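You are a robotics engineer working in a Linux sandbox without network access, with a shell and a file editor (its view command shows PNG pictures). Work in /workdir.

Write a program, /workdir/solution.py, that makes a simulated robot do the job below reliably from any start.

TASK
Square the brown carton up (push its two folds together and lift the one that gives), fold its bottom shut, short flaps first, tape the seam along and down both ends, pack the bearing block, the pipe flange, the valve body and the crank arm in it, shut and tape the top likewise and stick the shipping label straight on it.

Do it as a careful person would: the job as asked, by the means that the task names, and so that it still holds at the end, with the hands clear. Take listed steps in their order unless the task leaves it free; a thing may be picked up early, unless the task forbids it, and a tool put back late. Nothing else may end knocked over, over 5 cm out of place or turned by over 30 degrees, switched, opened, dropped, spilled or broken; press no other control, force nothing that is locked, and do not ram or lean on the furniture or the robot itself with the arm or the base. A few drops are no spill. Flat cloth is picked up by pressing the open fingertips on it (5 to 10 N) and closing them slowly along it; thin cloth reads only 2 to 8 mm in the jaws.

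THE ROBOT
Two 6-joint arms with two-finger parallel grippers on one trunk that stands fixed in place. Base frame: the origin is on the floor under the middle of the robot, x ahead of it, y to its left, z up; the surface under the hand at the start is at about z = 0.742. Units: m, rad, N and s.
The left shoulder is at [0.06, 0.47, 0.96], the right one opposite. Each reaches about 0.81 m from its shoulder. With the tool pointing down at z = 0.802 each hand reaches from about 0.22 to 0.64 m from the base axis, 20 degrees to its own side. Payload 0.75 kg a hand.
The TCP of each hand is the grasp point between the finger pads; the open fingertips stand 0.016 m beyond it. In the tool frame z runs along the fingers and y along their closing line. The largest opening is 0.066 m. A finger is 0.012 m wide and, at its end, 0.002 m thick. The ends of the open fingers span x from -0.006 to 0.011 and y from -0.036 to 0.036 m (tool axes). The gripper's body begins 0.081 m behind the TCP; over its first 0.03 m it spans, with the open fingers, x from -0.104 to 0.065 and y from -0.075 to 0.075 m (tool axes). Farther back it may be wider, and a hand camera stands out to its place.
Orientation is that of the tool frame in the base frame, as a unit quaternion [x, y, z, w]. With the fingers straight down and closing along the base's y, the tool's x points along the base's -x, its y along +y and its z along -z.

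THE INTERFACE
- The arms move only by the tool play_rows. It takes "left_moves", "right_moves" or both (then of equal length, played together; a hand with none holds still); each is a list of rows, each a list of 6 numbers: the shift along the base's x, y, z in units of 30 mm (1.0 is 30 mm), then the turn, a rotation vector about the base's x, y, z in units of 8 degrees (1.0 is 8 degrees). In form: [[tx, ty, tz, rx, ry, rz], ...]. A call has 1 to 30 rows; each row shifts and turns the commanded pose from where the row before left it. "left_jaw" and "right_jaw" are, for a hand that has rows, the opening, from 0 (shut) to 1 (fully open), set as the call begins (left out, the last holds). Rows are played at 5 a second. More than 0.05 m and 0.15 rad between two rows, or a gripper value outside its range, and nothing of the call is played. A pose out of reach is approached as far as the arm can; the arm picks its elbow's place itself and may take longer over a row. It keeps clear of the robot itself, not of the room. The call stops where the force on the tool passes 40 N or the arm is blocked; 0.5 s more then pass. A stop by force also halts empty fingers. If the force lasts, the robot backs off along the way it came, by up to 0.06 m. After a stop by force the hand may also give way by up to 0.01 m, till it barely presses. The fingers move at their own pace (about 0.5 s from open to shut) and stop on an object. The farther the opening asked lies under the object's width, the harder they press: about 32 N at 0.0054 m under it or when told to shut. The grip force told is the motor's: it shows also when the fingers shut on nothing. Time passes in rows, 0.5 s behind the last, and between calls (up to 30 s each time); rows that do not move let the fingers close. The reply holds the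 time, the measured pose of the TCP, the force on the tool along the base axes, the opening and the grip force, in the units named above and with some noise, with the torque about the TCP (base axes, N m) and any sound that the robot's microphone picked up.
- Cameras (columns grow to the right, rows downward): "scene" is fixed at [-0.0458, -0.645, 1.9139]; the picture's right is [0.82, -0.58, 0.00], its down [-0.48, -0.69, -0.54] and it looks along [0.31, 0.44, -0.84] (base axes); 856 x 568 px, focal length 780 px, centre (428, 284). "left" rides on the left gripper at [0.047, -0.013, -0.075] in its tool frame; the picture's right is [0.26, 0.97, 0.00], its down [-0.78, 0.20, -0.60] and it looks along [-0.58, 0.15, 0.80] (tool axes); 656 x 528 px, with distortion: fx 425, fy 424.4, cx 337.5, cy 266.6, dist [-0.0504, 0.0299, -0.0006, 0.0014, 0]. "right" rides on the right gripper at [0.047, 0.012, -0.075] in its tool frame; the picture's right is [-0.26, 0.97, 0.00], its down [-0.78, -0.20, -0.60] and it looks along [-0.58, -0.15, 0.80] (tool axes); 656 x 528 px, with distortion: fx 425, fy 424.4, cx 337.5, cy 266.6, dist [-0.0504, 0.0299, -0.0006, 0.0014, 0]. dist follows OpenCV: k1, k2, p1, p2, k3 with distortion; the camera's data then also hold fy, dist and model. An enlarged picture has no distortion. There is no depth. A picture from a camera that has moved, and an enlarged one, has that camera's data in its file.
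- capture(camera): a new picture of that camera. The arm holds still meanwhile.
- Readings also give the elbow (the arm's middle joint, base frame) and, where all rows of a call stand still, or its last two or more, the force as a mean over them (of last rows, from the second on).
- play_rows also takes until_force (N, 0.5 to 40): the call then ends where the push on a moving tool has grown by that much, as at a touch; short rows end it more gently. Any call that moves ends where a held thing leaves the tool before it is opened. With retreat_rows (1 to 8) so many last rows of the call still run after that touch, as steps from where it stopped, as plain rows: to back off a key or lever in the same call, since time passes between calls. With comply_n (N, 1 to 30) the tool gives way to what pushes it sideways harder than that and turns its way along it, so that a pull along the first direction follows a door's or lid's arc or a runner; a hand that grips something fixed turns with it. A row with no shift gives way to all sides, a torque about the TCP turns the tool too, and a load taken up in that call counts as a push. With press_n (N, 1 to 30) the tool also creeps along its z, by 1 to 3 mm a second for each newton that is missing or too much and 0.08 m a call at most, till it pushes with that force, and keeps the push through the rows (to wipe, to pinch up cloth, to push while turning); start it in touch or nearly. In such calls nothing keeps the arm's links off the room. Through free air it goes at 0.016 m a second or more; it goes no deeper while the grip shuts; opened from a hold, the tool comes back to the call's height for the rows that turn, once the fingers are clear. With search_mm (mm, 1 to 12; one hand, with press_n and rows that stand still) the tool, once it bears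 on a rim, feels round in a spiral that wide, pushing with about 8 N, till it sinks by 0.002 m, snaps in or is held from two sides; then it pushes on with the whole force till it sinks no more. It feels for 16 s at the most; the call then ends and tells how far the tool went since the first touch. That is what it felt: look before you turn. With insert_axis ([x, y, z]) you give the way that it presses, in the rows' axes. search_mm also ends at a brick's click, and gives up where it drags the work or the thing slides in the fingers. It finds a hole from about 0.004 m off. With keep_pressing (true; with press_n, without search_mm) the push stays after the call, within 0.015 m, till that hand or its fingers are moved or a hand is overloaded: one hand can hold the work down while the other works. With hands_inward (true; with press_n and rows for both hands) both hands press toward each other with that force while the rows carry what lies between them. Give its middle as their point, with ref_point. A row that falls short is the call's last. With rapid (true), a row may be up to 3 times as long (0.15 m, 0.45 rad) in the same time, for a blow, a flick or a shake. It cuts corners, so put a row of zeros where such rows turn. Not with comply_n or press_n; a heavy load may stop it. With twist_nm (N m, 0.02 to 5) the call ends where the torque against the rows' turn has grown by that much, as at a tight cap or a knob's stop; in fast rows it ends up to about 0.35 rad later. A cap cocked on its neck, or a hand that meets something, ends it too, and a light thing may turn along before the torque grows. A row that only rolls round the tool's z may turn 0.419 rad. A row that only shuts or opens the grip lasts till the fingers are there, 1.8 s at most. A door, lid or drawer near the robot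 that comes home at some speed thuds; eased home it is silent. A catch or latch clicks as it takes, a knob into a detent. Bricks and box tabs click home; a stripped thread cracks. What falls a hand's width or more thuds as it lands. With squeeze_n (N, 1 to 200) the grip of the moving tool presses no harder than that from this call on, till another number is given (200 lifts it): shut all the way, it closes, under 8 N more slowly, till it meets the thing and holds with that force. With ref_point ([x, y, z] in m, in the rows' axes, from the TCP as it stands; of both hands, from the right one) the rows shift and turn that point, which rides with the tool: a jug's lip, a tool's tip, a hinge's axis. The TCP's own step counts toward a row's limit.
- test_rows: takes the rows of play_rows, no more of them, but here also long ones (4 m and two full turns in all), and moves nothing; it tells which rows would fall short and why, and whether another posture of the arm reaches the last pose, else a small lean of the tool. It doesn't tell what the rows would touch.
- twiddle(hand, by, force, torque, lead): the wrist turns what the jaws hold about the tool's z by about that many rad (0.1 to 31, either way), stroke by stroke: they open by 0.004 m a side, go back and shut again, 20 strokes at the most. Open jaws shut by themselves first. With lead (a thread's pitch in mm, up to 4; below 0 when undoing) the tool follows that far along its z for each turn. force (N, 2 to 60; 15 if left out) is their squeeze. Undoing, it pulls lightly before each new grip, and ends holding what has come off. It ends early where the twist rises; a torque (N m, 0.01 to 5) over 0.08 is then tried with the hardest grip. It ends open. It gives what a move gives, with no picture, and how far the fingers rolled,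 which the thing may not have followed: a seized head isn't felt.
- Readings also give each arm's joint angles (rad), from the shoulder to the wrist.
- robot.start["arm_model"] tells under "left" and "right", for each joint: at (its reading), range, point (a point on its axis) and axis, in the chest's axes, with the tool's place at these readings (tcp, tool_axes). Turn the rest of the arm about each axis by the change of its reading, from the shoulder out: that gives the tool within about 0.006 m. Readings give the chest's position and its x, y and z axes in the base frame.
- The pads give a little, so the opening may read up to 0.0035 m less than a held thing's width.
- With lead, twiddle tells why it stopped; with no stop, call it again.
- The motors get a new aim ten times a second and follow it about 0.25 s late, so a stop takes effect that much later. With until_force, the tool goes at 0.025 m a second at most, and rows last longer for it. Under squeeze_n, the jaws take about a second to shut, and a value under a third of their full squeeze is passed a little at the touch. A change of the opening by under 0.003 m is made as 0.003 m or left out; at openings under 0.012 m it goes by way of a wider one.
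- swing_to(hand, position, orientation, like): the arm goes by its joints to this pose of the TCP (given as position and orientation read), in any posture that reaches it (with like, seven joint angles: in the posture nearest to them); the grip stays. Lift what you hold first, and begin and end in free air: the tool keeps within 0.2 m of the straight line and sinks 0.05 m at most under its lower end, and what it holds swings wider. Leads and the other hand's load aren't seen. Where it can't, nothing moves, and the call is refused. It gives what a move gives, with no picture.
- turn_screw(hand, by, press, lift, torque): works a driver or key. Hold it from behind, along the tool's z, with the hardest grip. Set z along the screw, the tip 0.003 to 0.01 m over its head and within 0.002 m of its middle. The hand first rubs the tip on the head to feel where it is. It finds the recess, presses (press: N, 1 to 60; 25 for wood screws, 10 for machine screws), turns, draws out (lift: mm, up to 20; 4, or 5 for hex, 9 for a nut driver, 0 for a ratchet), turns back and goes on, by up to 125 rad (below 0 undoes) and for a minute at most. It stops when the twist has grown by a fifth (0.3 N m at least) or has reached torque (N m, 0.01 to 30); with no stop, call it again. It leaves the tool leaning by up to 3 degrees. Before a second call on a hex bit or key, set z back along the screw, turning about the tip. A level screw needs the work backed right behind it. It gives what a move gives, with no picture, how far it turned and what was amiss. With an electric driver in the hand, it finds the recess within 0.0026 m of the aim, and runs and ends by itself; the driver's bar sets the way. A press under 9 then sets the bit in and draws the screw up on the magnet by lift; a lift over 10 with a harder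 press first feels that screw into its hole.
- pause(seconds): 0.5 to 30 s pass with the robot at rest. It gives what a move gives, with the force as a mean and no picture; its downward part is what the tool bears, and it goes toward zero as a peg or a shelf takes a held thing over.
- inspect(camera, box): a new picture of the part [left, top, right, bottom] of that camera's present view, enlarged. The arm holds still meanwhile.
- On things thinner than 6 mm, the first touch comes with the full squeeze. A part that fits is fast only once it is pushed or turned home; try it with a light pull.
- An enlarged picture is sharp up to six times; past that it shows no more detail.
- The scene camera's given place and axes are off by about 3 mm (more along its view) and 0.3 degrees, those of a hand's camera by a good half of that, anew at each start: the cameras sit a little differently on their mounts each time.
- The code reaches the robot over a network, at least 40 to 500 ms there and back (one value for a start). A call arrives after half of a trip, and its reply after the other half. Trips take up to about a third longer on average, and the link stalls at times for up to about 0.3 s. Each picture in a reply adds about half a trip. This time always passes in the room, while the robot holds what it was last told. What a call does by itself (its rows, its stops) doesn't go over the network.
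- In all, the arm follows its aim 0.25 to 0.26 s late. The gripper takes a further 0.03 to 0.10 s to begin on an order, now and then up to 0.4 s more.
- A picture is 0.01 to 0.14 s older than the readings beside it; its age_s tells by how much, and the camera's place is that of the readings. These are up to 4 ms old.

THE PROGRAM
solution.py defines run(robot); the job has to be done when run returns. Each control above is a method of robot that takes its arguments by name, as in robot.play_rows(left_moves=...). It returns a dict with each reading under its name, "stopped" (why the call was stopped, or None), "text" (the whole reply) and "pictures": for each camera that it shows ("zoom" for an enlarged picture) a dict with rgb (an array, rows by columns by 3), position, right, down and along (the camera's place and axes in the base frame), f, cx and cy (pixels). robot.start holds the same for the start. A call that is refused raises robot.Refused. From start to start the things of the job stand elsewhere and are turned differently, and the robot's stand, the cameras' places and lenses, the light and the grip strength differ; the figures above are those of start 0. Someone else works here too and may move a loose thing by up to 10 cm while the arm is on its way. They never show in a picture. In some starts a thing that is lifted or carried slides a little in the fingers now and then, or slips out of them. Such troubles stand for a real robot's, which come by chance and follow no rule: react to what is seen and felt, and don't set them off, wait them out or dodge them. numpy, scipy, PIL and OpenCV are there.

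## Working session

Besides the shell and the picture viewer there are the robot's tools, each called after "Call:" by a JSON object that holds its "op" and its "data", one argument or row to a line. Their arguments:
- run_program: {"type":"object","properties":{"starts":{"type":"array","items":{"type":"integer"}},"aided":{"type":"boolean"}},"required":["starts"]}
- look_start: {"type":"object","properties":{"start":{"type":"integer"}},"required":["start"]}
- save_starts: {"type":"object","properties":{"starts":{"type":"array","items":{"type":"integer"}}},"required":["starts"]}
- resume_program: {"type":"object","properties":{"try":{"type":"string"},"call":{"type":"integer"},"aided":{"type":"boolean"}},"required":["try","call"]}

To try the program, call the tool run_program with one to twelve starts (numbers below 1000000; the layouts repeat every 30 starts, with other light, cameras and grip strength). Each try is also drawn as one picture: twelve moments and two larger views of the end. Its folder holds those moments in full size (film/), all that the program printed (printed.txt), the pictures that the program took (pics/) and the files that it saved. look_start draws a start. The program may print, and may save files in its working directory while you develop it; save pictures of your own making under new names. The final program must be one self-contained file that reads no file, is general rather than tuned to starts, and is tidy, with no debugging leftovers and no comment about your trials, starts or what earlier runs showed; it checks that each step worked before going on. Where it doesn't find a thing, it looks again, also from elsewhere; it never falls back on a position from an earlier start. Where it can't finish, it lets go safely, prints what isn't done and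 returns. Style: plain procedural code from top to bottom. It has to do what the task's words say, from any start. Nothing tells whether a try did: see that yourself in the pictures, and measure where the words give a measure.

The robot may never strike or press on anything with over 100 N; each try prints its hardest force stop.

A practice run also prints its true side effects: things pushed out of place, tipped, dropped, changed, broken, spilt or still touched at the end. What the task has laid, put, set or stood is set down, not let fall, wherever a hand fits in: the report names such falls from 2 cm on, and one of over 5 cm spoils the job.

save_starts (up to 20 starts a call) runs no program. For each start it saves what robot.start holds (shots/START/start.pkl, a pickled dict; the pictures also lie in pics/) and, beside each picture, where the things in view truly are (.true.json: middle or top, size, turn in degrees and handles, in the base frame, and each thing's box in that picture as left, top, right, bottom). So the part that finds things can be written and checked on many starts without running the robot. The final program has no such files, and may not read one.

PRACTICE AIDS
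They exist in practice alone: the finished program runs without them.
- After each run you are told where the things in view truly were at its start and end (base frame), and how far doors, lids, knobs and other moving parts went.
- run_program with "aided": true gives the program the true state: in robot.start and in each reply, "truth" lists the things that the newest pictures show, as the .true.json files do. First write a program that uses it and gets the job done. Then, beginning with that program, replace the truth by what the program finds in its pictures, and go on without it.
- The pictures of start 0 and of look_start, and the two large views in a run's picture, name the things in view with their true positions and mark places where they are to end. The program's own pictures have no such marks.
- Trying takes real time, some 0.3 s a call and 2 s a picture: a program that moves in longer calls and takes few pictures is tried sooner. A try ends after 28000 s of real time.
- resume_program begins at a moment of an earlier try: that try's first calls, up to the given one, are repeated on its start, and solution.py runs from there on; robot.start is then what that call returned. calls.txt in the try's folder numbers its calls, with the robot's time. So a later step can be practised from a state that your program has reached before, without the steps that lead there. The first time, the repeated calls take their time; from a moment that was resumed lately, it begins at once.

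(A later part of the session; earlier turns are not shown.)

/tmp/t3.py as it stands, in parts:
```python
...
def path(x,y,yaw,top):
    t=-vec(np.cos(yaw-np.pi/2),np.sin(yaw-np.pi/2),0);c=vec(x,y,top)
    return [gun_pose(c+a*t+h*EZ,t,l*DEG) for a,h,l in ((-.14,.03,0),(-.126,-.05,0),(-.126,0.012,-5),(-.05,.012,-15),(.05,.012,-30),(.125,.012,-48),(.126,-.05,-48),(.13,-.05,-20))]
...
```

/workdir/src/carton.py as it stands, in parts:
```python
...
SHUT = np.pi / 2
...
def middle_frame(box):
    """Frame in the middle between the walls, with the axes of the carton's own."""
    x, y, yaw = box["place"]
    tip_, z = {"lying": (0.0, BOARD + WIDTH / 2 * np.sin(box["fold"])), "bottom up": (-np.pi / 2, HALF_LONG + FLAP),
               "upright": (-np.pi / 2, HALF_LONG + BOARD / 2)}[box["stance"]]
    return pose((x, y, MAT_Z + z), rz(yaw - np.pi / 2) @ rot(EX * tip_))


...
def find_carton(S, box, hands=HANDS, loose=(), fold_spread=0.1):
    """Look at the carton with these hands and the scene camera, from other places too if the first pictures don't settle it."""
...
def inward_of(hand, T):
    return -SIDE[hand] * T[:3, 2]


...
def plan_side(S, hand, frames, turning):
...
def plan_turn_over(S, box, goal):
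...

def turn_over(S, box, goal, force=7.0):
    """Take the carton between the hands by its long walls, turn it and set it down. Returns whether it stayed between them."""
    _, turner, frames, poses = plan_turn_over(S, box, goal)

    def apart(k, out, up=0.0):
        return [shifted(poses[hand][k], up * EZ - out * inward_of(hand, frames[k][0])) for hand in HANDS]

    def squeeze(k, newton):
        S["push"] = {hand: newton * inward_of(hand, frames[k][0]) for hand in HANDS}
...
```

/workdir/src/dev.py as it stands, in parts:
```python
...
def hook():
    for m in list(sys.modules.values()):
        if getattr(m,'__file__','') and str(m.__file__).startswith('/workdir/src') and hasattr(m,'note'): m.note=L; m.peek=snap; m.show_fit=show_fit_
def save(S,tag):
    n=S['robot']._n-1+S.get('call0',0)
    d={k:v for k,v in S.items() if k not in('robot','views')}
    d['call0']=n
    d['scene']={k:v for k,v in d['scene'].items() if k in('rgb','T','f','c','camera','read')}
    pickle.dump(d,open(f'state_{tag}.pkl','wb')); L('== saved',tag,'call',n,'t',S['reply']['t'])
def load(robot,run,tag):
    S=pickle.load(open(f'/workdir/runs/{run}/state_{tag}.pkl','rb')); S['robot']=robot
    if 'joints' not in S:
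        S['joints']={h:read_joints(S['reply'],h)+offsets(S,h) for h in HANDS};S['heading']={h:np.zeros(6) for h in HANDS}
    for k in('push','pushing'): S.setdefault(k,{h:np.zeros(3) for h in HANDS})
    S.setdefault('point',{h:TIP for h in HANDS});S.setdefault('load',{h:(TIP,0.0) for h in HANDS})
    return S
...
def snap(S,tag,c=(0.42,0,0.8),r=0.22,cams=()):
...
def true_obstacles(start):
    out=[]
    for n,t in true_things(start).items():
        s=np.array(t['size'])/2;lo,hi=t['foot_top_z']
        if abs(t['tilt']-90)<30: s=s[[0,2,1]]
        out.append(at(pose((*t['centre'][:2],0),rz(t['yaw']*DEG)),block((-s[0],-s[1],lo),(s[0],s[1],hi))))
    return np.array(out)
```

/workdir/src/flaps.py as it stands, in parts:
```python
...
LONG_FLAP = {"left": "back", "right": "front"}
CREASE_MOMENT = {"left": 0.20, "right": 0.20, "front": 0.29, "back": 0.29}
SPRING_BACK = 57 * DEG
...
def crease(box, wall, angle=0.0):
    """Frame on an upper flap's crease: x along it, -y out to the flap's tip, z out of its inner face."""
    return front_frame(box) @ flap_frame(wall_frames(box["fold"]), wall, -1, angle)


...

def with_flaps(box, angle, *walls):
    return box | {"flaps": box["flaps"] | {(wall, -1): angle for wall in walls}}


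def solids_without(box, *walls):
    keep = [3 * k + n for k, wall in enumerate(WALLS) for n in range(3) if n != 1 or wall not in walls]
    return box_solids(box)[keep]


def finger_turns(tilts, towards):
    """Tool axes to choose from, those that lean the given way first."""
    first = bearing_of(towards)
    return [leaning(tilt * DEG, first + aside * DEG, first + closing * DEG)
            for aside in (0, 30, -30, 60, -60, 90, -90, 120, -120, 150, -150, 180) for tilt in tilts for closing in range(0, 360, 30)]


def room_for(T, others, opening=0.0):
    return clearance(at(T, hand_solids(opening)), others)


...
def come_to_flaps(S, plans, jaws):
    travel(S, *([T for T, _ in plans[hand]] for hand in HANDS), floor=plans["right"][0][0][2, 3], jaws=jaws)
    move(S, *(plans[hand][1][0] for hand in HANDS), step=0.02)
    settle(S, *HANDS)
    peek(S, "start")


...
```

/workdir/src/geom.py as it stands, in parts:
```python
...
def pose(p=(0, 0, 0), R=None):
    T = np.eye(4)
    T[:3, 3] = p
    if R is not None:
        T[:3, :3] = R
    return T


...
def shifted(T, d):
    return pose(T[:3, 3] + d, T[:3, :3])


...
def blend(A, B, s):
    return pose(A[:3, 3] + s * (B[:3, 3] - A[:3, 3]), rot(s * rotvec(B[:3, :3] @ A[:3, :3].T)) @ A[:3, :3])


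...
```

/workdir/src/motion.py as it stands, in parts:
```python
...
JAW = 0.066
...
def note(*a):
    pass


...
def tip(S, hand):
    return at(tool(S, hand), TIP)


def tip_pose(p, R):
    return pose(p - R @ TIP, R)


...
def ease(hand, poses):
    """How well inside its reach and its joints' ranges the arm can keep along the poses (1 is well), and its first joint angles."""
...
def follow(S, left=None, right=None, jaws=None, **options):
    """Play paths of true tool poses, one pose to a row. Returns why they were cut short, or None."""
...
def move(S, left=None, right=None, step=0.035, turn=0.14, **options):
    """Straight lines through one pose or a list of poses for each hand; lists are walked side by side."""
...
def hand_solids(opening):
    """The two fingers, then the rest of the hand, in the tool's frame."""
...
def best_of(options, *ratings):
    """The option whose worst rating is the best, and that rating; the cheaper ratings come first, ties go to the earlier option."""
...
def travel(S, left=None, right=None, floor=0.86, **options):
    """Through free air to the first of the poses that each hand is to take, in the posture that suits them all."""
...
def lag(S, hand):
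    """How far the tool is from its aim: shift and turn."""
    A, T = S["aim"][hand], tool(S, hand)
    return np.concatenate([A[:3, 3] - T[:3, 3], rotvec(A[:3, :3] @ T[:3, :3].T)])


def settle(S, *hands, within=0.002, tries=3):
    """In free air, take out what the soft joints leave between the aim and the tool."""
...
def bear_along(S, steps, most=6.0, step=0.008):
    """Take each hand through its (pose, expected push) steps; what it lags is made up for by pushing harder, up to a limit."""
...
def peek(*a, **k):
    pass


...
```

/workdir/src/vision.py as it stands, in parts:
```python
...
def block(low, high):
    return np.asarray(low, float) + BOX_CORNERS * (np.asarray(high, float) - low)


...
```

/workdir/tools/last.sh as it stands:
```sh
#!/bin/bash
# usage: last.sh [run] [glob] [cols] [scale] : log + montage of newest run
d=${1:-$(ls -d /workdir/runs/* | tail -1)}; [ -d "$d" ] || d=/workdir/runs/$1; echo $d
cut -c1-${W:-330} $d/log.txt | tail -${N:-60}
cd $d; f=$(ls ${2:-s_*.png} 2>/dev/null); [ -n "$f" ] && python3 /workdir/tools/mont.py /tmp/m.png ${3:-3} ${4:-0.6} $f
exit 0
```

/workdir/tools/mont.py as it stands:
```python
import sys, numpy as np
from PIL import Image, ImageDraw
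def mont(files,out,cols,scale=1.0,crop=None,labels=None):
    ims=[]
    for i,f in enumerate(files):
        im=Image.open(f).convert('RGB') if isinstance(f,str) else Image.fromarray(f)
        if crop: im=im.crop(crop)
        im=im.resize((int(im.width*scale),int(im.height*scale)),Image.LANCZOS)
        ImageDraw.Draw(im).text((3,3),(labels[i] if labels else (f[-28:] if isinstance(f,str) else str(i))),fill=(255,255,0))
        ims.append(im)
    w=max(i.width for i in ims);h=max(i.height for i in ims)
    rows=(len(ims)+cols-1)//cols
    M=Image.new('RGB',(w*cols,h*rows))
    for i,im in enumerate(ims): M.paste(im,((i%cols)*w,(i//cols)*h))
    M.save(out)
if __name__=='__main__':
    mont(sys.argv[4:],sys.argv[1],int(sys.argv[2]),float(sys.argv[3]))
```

View /tmp/m.png

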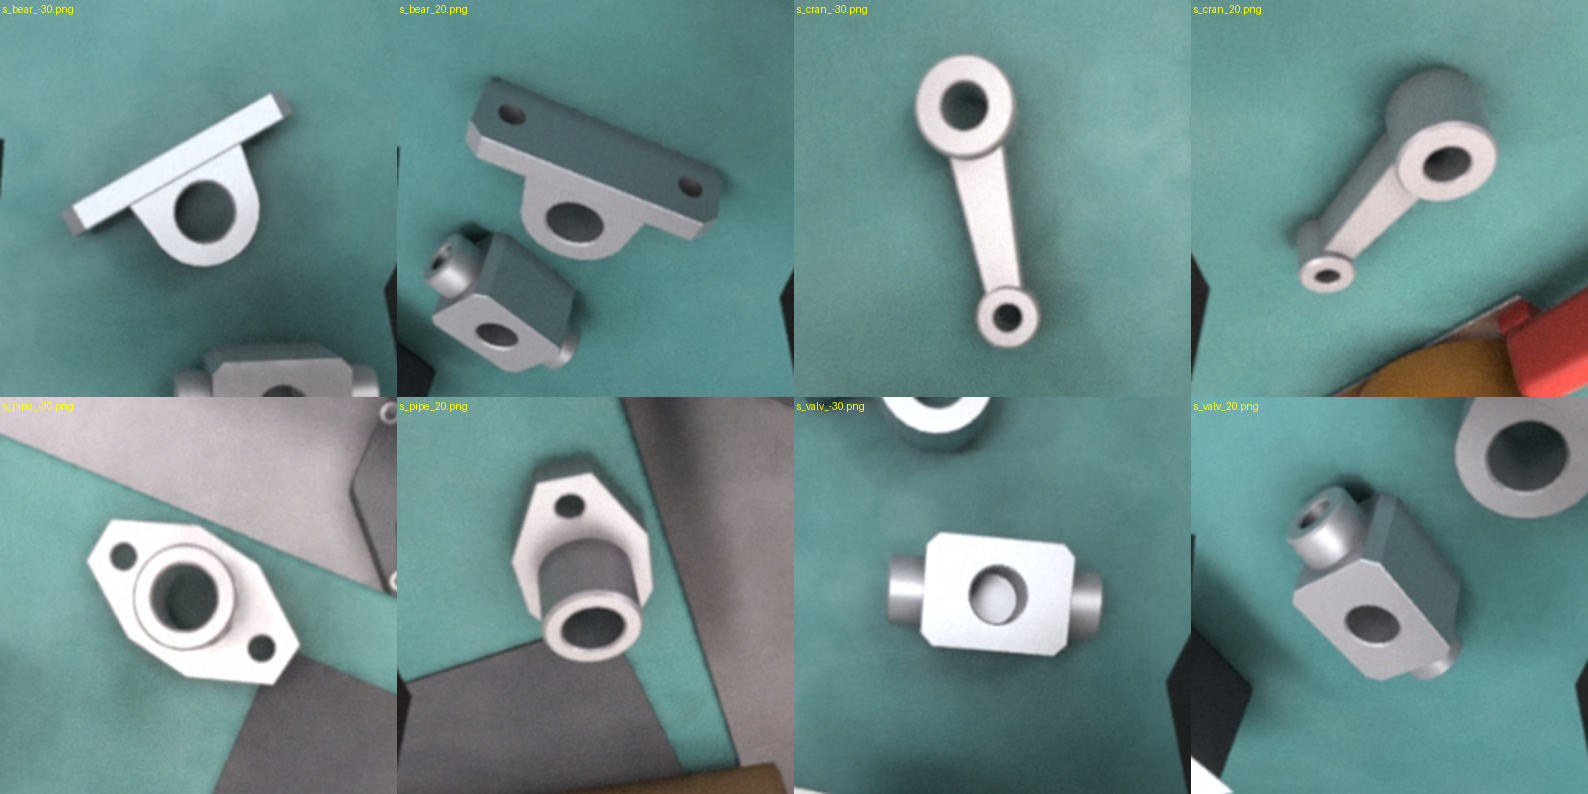

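```bash
cd /workdir; python3 - <<'E'
s=open('src/carton.py').read()
a=s.index("def turn_over(S")
s=s[:a]+'''def carry_between(S, frames, poses, turner=None, force=6.0):
    """Squeeze the carton between the hands and take it through the frames. Returns whether it stayed between them."""
    def apart(k, out, up=0.0):
        return [shifted(poses[hand][k], up * EZ - out * inward_of(hand, frames[k][0])) for hand in HANDS]

    def squeeze(k, newton):
        S["push"] = {hand: newton * inward_of(hand, frames[k][0]) for hand in HANDS}

    def held():
        note("span", np.linalg.norm(tip(S, "left") - tip(S, "right")) - WIDTH - 2 * BOARD, lag(S, "left")[:3] * 1000, lag(S, "right")[:3] * 1000)
        return abs(np.linalg.norm(tip(S, "left") - tip(S, "right")) - WIDTH - 2 * BOARD) < 0.016

    travel(S, *apart(0, 0.045, 0.12), floor=0.96, jaws={hand: JAW * (hand == turner) for hand in HANDS})
    move(S, *apart(0, 0.03, 0.01))
    move(S, *apart(0, 0.012), step=0.01)
    settle(S, *HANDS)
    move(S, *apart(0, 0.0), step=0.004)
    squeeze(0, force)
    follow(S, *([T] * 4 for T in apart(0, 0.0)))
    peek(S, "held")
    for k in range(1, len(frames)):
        kept = held()
        if not kept:
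            break
        squeeze(k, force)
        move(S, *apart(k, 0.0, -0.004 * (turner is not None and k == len(frames) - 1)), step=0.008, turn=0.08)
    squeeze(k, 0.0)
    move(S, *(shifted(S["aim"][hand], -0.015 * inward_of(hand, frames[k][0]) + 0.008 * EZ) for hand in HANDS), step=0.005)
    peek(S, "down")
    move(S, *(shifted(S["aim"][hand], 0.13 * EZ - 0.04 * inward_of(hand, frames[k][0])) for hand in HANDS))
    return kept


def turn_over(S, box, goal):
    _, turner, frames, poses = plan_turn_over(S, box, goal)
    return carry_between(S, frames, poses, turner)


def shift_carton(S, box, goal):
    """Slide the standing carton to a better place between the two hands."""
    level = pose((0, -0.03 * (box["stance"] == "upright"), 0))
    first, last = middle_frame(box) @ level, middle_frame(goal) @ level
    frames = [(blend(first, last, s), s) for s in np.linspace(0, 1, 6)]
    sides = {hand: plan_side(S, hand, frames, False) for hand in HANDS}
    note("shift", [side[1] for side in sides.values()])
    return carry_between(S, frames, {hand: side[0] for hand, side in sides.items()})
'''
open('src/carton.py','w').write(s)
s=open('src/flaps.py').read()
s=s.replace('''def with_flaps(''','''def bending_step(box, wall, R, face, degrees, out, along=0.0, off=0.0, opening=0.0):
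    """The pose at which the fingers just touch a flap's outer (-1) or inner (1) face, and the push that holds it at that angle."""
    frame = crease(box, wall, degrees * DEG)
    T = tip_pose(at(frame, (along, -out, 0)), R)
    ends = at(inv(frame) @ T, hand_solids(opening)[[0, 2]])
    points = (ends[:, ::2, None] + np.linspace(0, 1, 25)[:, None] * (ends[:, 1::2] - ends[:, ::2])[:, :, None]).reshape(-1, 3)
    depth = (BOARD / 2 - face * points[points[:, 1] > -FLAP, 2]).max()
    bent = np.clip(-face * (degrees * DEG - box["flaps"].get((wall, -1), 0.0)) / SPRING_BACK, 0, 1)
    return shifted(T, face * (depth + off) * frame[:3, 2]), -face * frame[:3, 2] * CREASE_MOMENT[wall] * bent / out


def with_flaps(''')
s+='''

def splaying_steps(box, wall, R):
    first = box["flaps"].get((wall, -1), 0.0) / DEG
    marks = [(first, 0.052, 0.010)] + [(a, 0.054, 0.0) for a in np.linspace(first, -80, 7)]
    steps = [bending_step(box, wall, R, 1, a, out, off=off) for a, out, off in marks]
    return [(shifted(steps[0][0], 0.055 * EZ), np.zeros(3))] + steps


def plan_splay(box):
    plans, worst, others = {}, 1.0, solids_without(box, "front", "back")
    for hand in HANDS:
        wall = LONG_FLAP[hand]
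        options = (splaying_steps(box, wall, R) for R in finger_turns((20, 30), crease(box, wall)[:3, 2])[:72])
        middle = np.array([at(middle_frame(box), block((-0.3, -0.5, -0.01), (0.3, 0.1, 0.01)))])
        plans[hand], score = best_of(options, lambda steps: ease(hand, [T for T, _ in steps[::2]])[0] / 0.6,
                                     lambda steps: room_for(steps[1][0], np.concatenate([others, middle])) / 0.01)
        note("splay", hand, score, plans[hand][0][0][:3, 2], plans[hand][0][0][:3, 1])
        worst = min(worst, score)
    return plans, worst


def splay_long_flaps(S, box):
    """Bend the long flaps outward, to make room for the hand."""
    plans, _ = plan_splay(box)
    come_to_flaps(S, plans, {"left": 0.0, "right": 0.0})
    bear_along(S, {hand: plans[hand][2:] + plans[hand][-1:] for hand in HANDS}, most=3.0)
    peek(S, "splayed")
    S["push"] = {hand: np.zeros(3) for hand in HANDS}
    move(S, *([plans[hand][6][0], plans[hand][4][0], shifted(plans[hand][2][0], 0.06 * EZ)] for hand in HANDS), step=0.015)
    peek(S, "free")
'''
open('src/flaps.py','w').write(s)
E
cat > solution.py <<'E'
import sys
sys.path[:0]=['/workdir/src','/workdir/tools']
from gun import *
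from dev import *
hook()
def run(robot):
    S=load(robot,'061_start8','over');S['obstacles']=true_obstacles(8)
    S['box']['flaps']={(w,1):SHUT for w in WALLS}
    LF=[('front',-1),('back',-1)]
    box=find_carton(S,S['box'],loose=LF)
    goal=box|{'place':vec(.39,-.02,65*DEG)}
    shift_carton(S,box,goal)
    box=find_carton(S,goal,loose=LF)
    save(S,'placed')
    splay_long_flaps(S,box)
    box=find_carton(S,with_flaps(box,-25*DEG,'front','back'),loose=LF)
    save(S,'splayed')
    snap(S,'end')
E
```

```text
(no output)
```

Call:
{"op": "resume_program", "data": {
  "try": "061_start8",
  "call": 335,
  "aided": true
}}

```text
start 8: the program ran to its end; ended at 558 s after 49 calls; force stops 0; side effects: none; picture: runs/064_start8/film.png
truly, at the start (base frame, m): brown carton middle [0.447, 0.015, 0.744], turned -75.0 degrees; bearing block middle [0.4, 0.297, 0.754], turned 110.0 degrees; brown carton inside top [0.404, 0.003, 0.82], turned -75.0 degrees; pipe flange middle [0.323, -0.298, 0.757], turned 79.0 degrees; valve body middle [0.474, 0.313, 0.757], turned -98.0 degrees; crank arm middle [0.445, -0.506, 0.752], turned -4.0 degrees; shipping label middle [0.586, 0.265, 0.815], turned -107.0 degrees; brown carton back bottom flap middle [0.4, -0.153, 0.753], turned to 0.0 degrees (shut 90.0, open 0.0); brown carton front bottom flap middle [0.361, -0.008, 0.744], turned to 0.0 degrees (shut 90.0, open 0.0); brown carton left wall middle [0.438, 0.049, 0.75], turned to 2.0 degrees (shut 90.0, open 0.0); brown carton left bottom flap middle [0.356, 0.027, 0.75], turned to 0.0 degrees (shut 90.0, open 0.0); brown carton back wall middle [0.485, -0.13, 0.753], turned to 178.0 degrees (shut 90.0, open 0.0); brown carton left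 top flap middle [0.52, 0.07, 0.75], turned to 0.0 degrees (shut 90.0, open 0.0); label feeder middle [0.611, 0.258, 0.777], turned -107.0 degrees; brown carton front top flap middle [0.533, 0.037, 0.744], turned to 0.0 degrees (shut 90.0, open 0.0); brown carton back top flap middle [0.571, -0.107, 0.753], turned to 0.0 degrees (shut 90.0, open 0.0)
truly, at the end (base frame, m): brown carton middle [0.414, 0.049, 0.794], turned -24.0 degrees; bearing block middle [0.4, 0.297, 0.754], turned 110.0 degrees; brown carton inside top [0.383, -0.021, 0.75], turned -24.0 degrees; pipe flange middle [0.323, -0.298, 0.757], turned 79.0 degrees; valve body middle [0.474, 0.313, 0.757], turned -98.0 degrees; crank arm middle [0.445, -0.506, 0.752], turned -4.0 degrees; shipping label middle [0.586, 0.265, 0.815], turned -107.0 degrees; brown carton back top flap middle [0.334, -0.113, 0.872], turned to -45.3 degrees (shut 90.0, open 0.0); brown carton left top flap middle [0.278, 0.026, 0.879], turned to -0.1 degrees (shut 90.0, open 0.0); brown carton front top flap middle [0.425, 0.072, 0.873], turned to -42.1 degrees (shut 90.0, open 0.0); brown carton back wall middle [0.345, -0.089, 0.794], turned to 87.6 degrees (shut 90.0, open 0.0); brown carton left wall middle [0.278, 0.026, 0.794], turned to 92.4 degrees (shut 90.0, open 0.0); brown carton right top flap middle [0.481, -0.066, 0.879], turned to 0.2 degrees (shut 90.0, open 0.0); brown carton left bottom flap middle [0.312, 0.009, 0.748], turned to 89.8 degrees (shut 90.0, open 0.0); brown carton back bottom flap middle [0.361, -0.054, 0.744], turned to 90.0 degrees (shut 90.0, open 0.0); brown carton front bottom flap middle [0.399, 0.014, 0.744], turned to 90.1 degrees (shut 90.0, open 0.0)
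truly, parts that move: brown carton back bottom flap turns from 90 (shut) to 0 (open) degrees: 0 at the start, 0 to 90 on the way, 90 at the end; brown carton front bottom flap turns from 90 (shut) to 0 (open) degrees: 0 at the start, 0 to 90.2 on the way, 90.1 at the end; brown carton left wall turns from 90 (shut) to 0 (open) degrees: 2 at the start, 2 to 92.4 on the way, 92.4 at the end; brown carton left bottom flap turns from 90 (shut) to 0 (open) degrees: 0 at the start, 0 to 89.9 on the way, 89.8 at the end; brown carton back wall turns from 90 (shut) to 0 (open) degrees: 178 at the start, 87.6 to 178 on the way, 87.6 at the end; brown carton left top flap turns from 90 (shut) to 0 (open) degrees: 0 at the start, -0.1 to 0 on the way, -0.1 at the end; brown carton front top flap turns from 90 (shut) to 0 (open) degrees: 0 at the start, -81.8 to 6.4 on the way, -42.1 at the end; brown carton back top flap turns from 90 (shut) to 0 (open) degrees: 0 at the start, -87.5 to 0.3 on the way, -45.3 at the end
```

```bash
cd /workdir; W=200 tools/last.sh "" "s_*.png" 3 0.55
```

```text
/workdir/runs/064_start8
carton fit [0.4094, -0.0645] 75.1232 87.3734 [1.0553, 5.2815] 0.8763
shift [1.0, 1.0]
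held carton [0.429, 0.012, 0.794] -15.0 90 fbf=90.2 ftf=6.4 kbf=90 kw=87.6 lbf=89.9 lw=92.4 rbf=89.9 rw=92.4
span 0.0018 [-2.4761, -0.6983, 2.3681] [-0.7233, 0.7551, 0.1794]
span 0.0019 [0.105, -0.0967, 2.7137] [-2.1873, 2.5398, 0.5406]
span 0.0019 [0.1557, 0.0157, 2.9087] [-1.9219, 2.7157, 0.4579]
span 0.0019 [-0.0114, -0.3648, 1.8665] [-2.5892, 2.6028, 0.3538]
span 0.0022 [0.2103, -0.6758, 2.2513] [-2.6186, 2.9033, 0.7979]
down carton [0.418, 0.049, 0.794] -25.0 90 fbf=90.2 ftf=6.4 kbf=90 kw=87.6 lbf=89.9 rbf=89.9 rw=92.4
carton fit [0.387, -0.0218] 65.2582 87.3978 [0.8366, 5.2815] 0.9109
== saved placed call 361 t 527.8
splay left -0.0 [-0.2093, -0.4541, -0.866] [0.1402, -0.8904, 0.433]
splay right 1.0 [0.2093, 0.4541, -0.866] [0.3625, 0.7865, 0.5]
start carton [0.418, 0.049, 0.794] -25.0 90 fbf=90.2 ftf=3 kbf=90 ktf=-5.4 kw=87.6 lw=92.4 rbf=89.9 rw=92.4
bear left 0 [0.0, 0.0, 0.0] [3.7546, 3.1979, -0.9865]
bear right 0 [0.0, 0.0, 0.0] [1.6514, 1.5504, 2.2332]
bear left 1 [0.8772, 1.5202, -0.3961] [5.036, 3.3208, 1.4911]
bear right 1 [-0.209, -0.7479, 0.0586] [4.5861, 1.5464, 3.7002]
bear left 2 [1.8406, 2.8697, -0.9153] [-2.6144, -4.4106, 2.3219]
bear right 2 [0.1062, -1.1766, -0.2379] [5.0033, 1.8587, 5.3236]
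bear left 3 [2.0689, 2.9076, -1.8695] [-3.9713, -3.9126, 3.121]
bear right 3 [0.5686, -1.2885, -0.5848] [3.1864, 3.4411, 3.9831]
bear left 4 [1.7217, 2.7004, -2.9296] [-1.6074, -1.4712, 3.0548]
bear right 4 [0.4939, -1.1408, -2.2682] [2.8182, 2.8318, 2.325]
bear left 5 [1.0099, 1.6412, -2.9057] [-0.8617, -2.561, 3.9302]
bear right 5 [0.9151, -0.1031, -3.3969] [3.0201, 3.9167, 4.8764]
bear left 6 [0.4265, 0.2103, -2.4284] [0.2326, -0.995, 1.5087]
bear right 6 [1.2286, 1.0409, -3.6109] [2.3526, 2.235, 4.695]
bear left 7 [0.5007, 0.1192, -2.3805] [0.2399, -0.9765, 1.8081]
bear right 7 [1.016, 0.8535, -3.2564] [2.3407, 2.3421, 4.8946]
splayed carton [0.415, 0.049, 0.794] -24.0 90 fbf=90.1 ftf=-81.8 kbf=90 ktf=-87.5 kw=87.6 lbf=89.8 lw=92.4 rw=92.4
free carton [0.414, 0.049, 0.794] -24.0 90 fbf=90.1 ftf=-42.1 kbf=90 ktf=-45.3 kw=87.6 lw=92.4 rbf=89.8 rw=92.4
carton fit [0.3838, -0.0225] 65.865 87.2501 [-44.8793, -42.3019] 0.8822
== saved splayed call 383 t 557.1
end carton [0.414, 0.049, 0.794] -24.0 90 fbf=90.1 ftf=-42.1 kbf=90 ktf=-45.3 kw=87.6 lbf=89.8 lw=92.4
```

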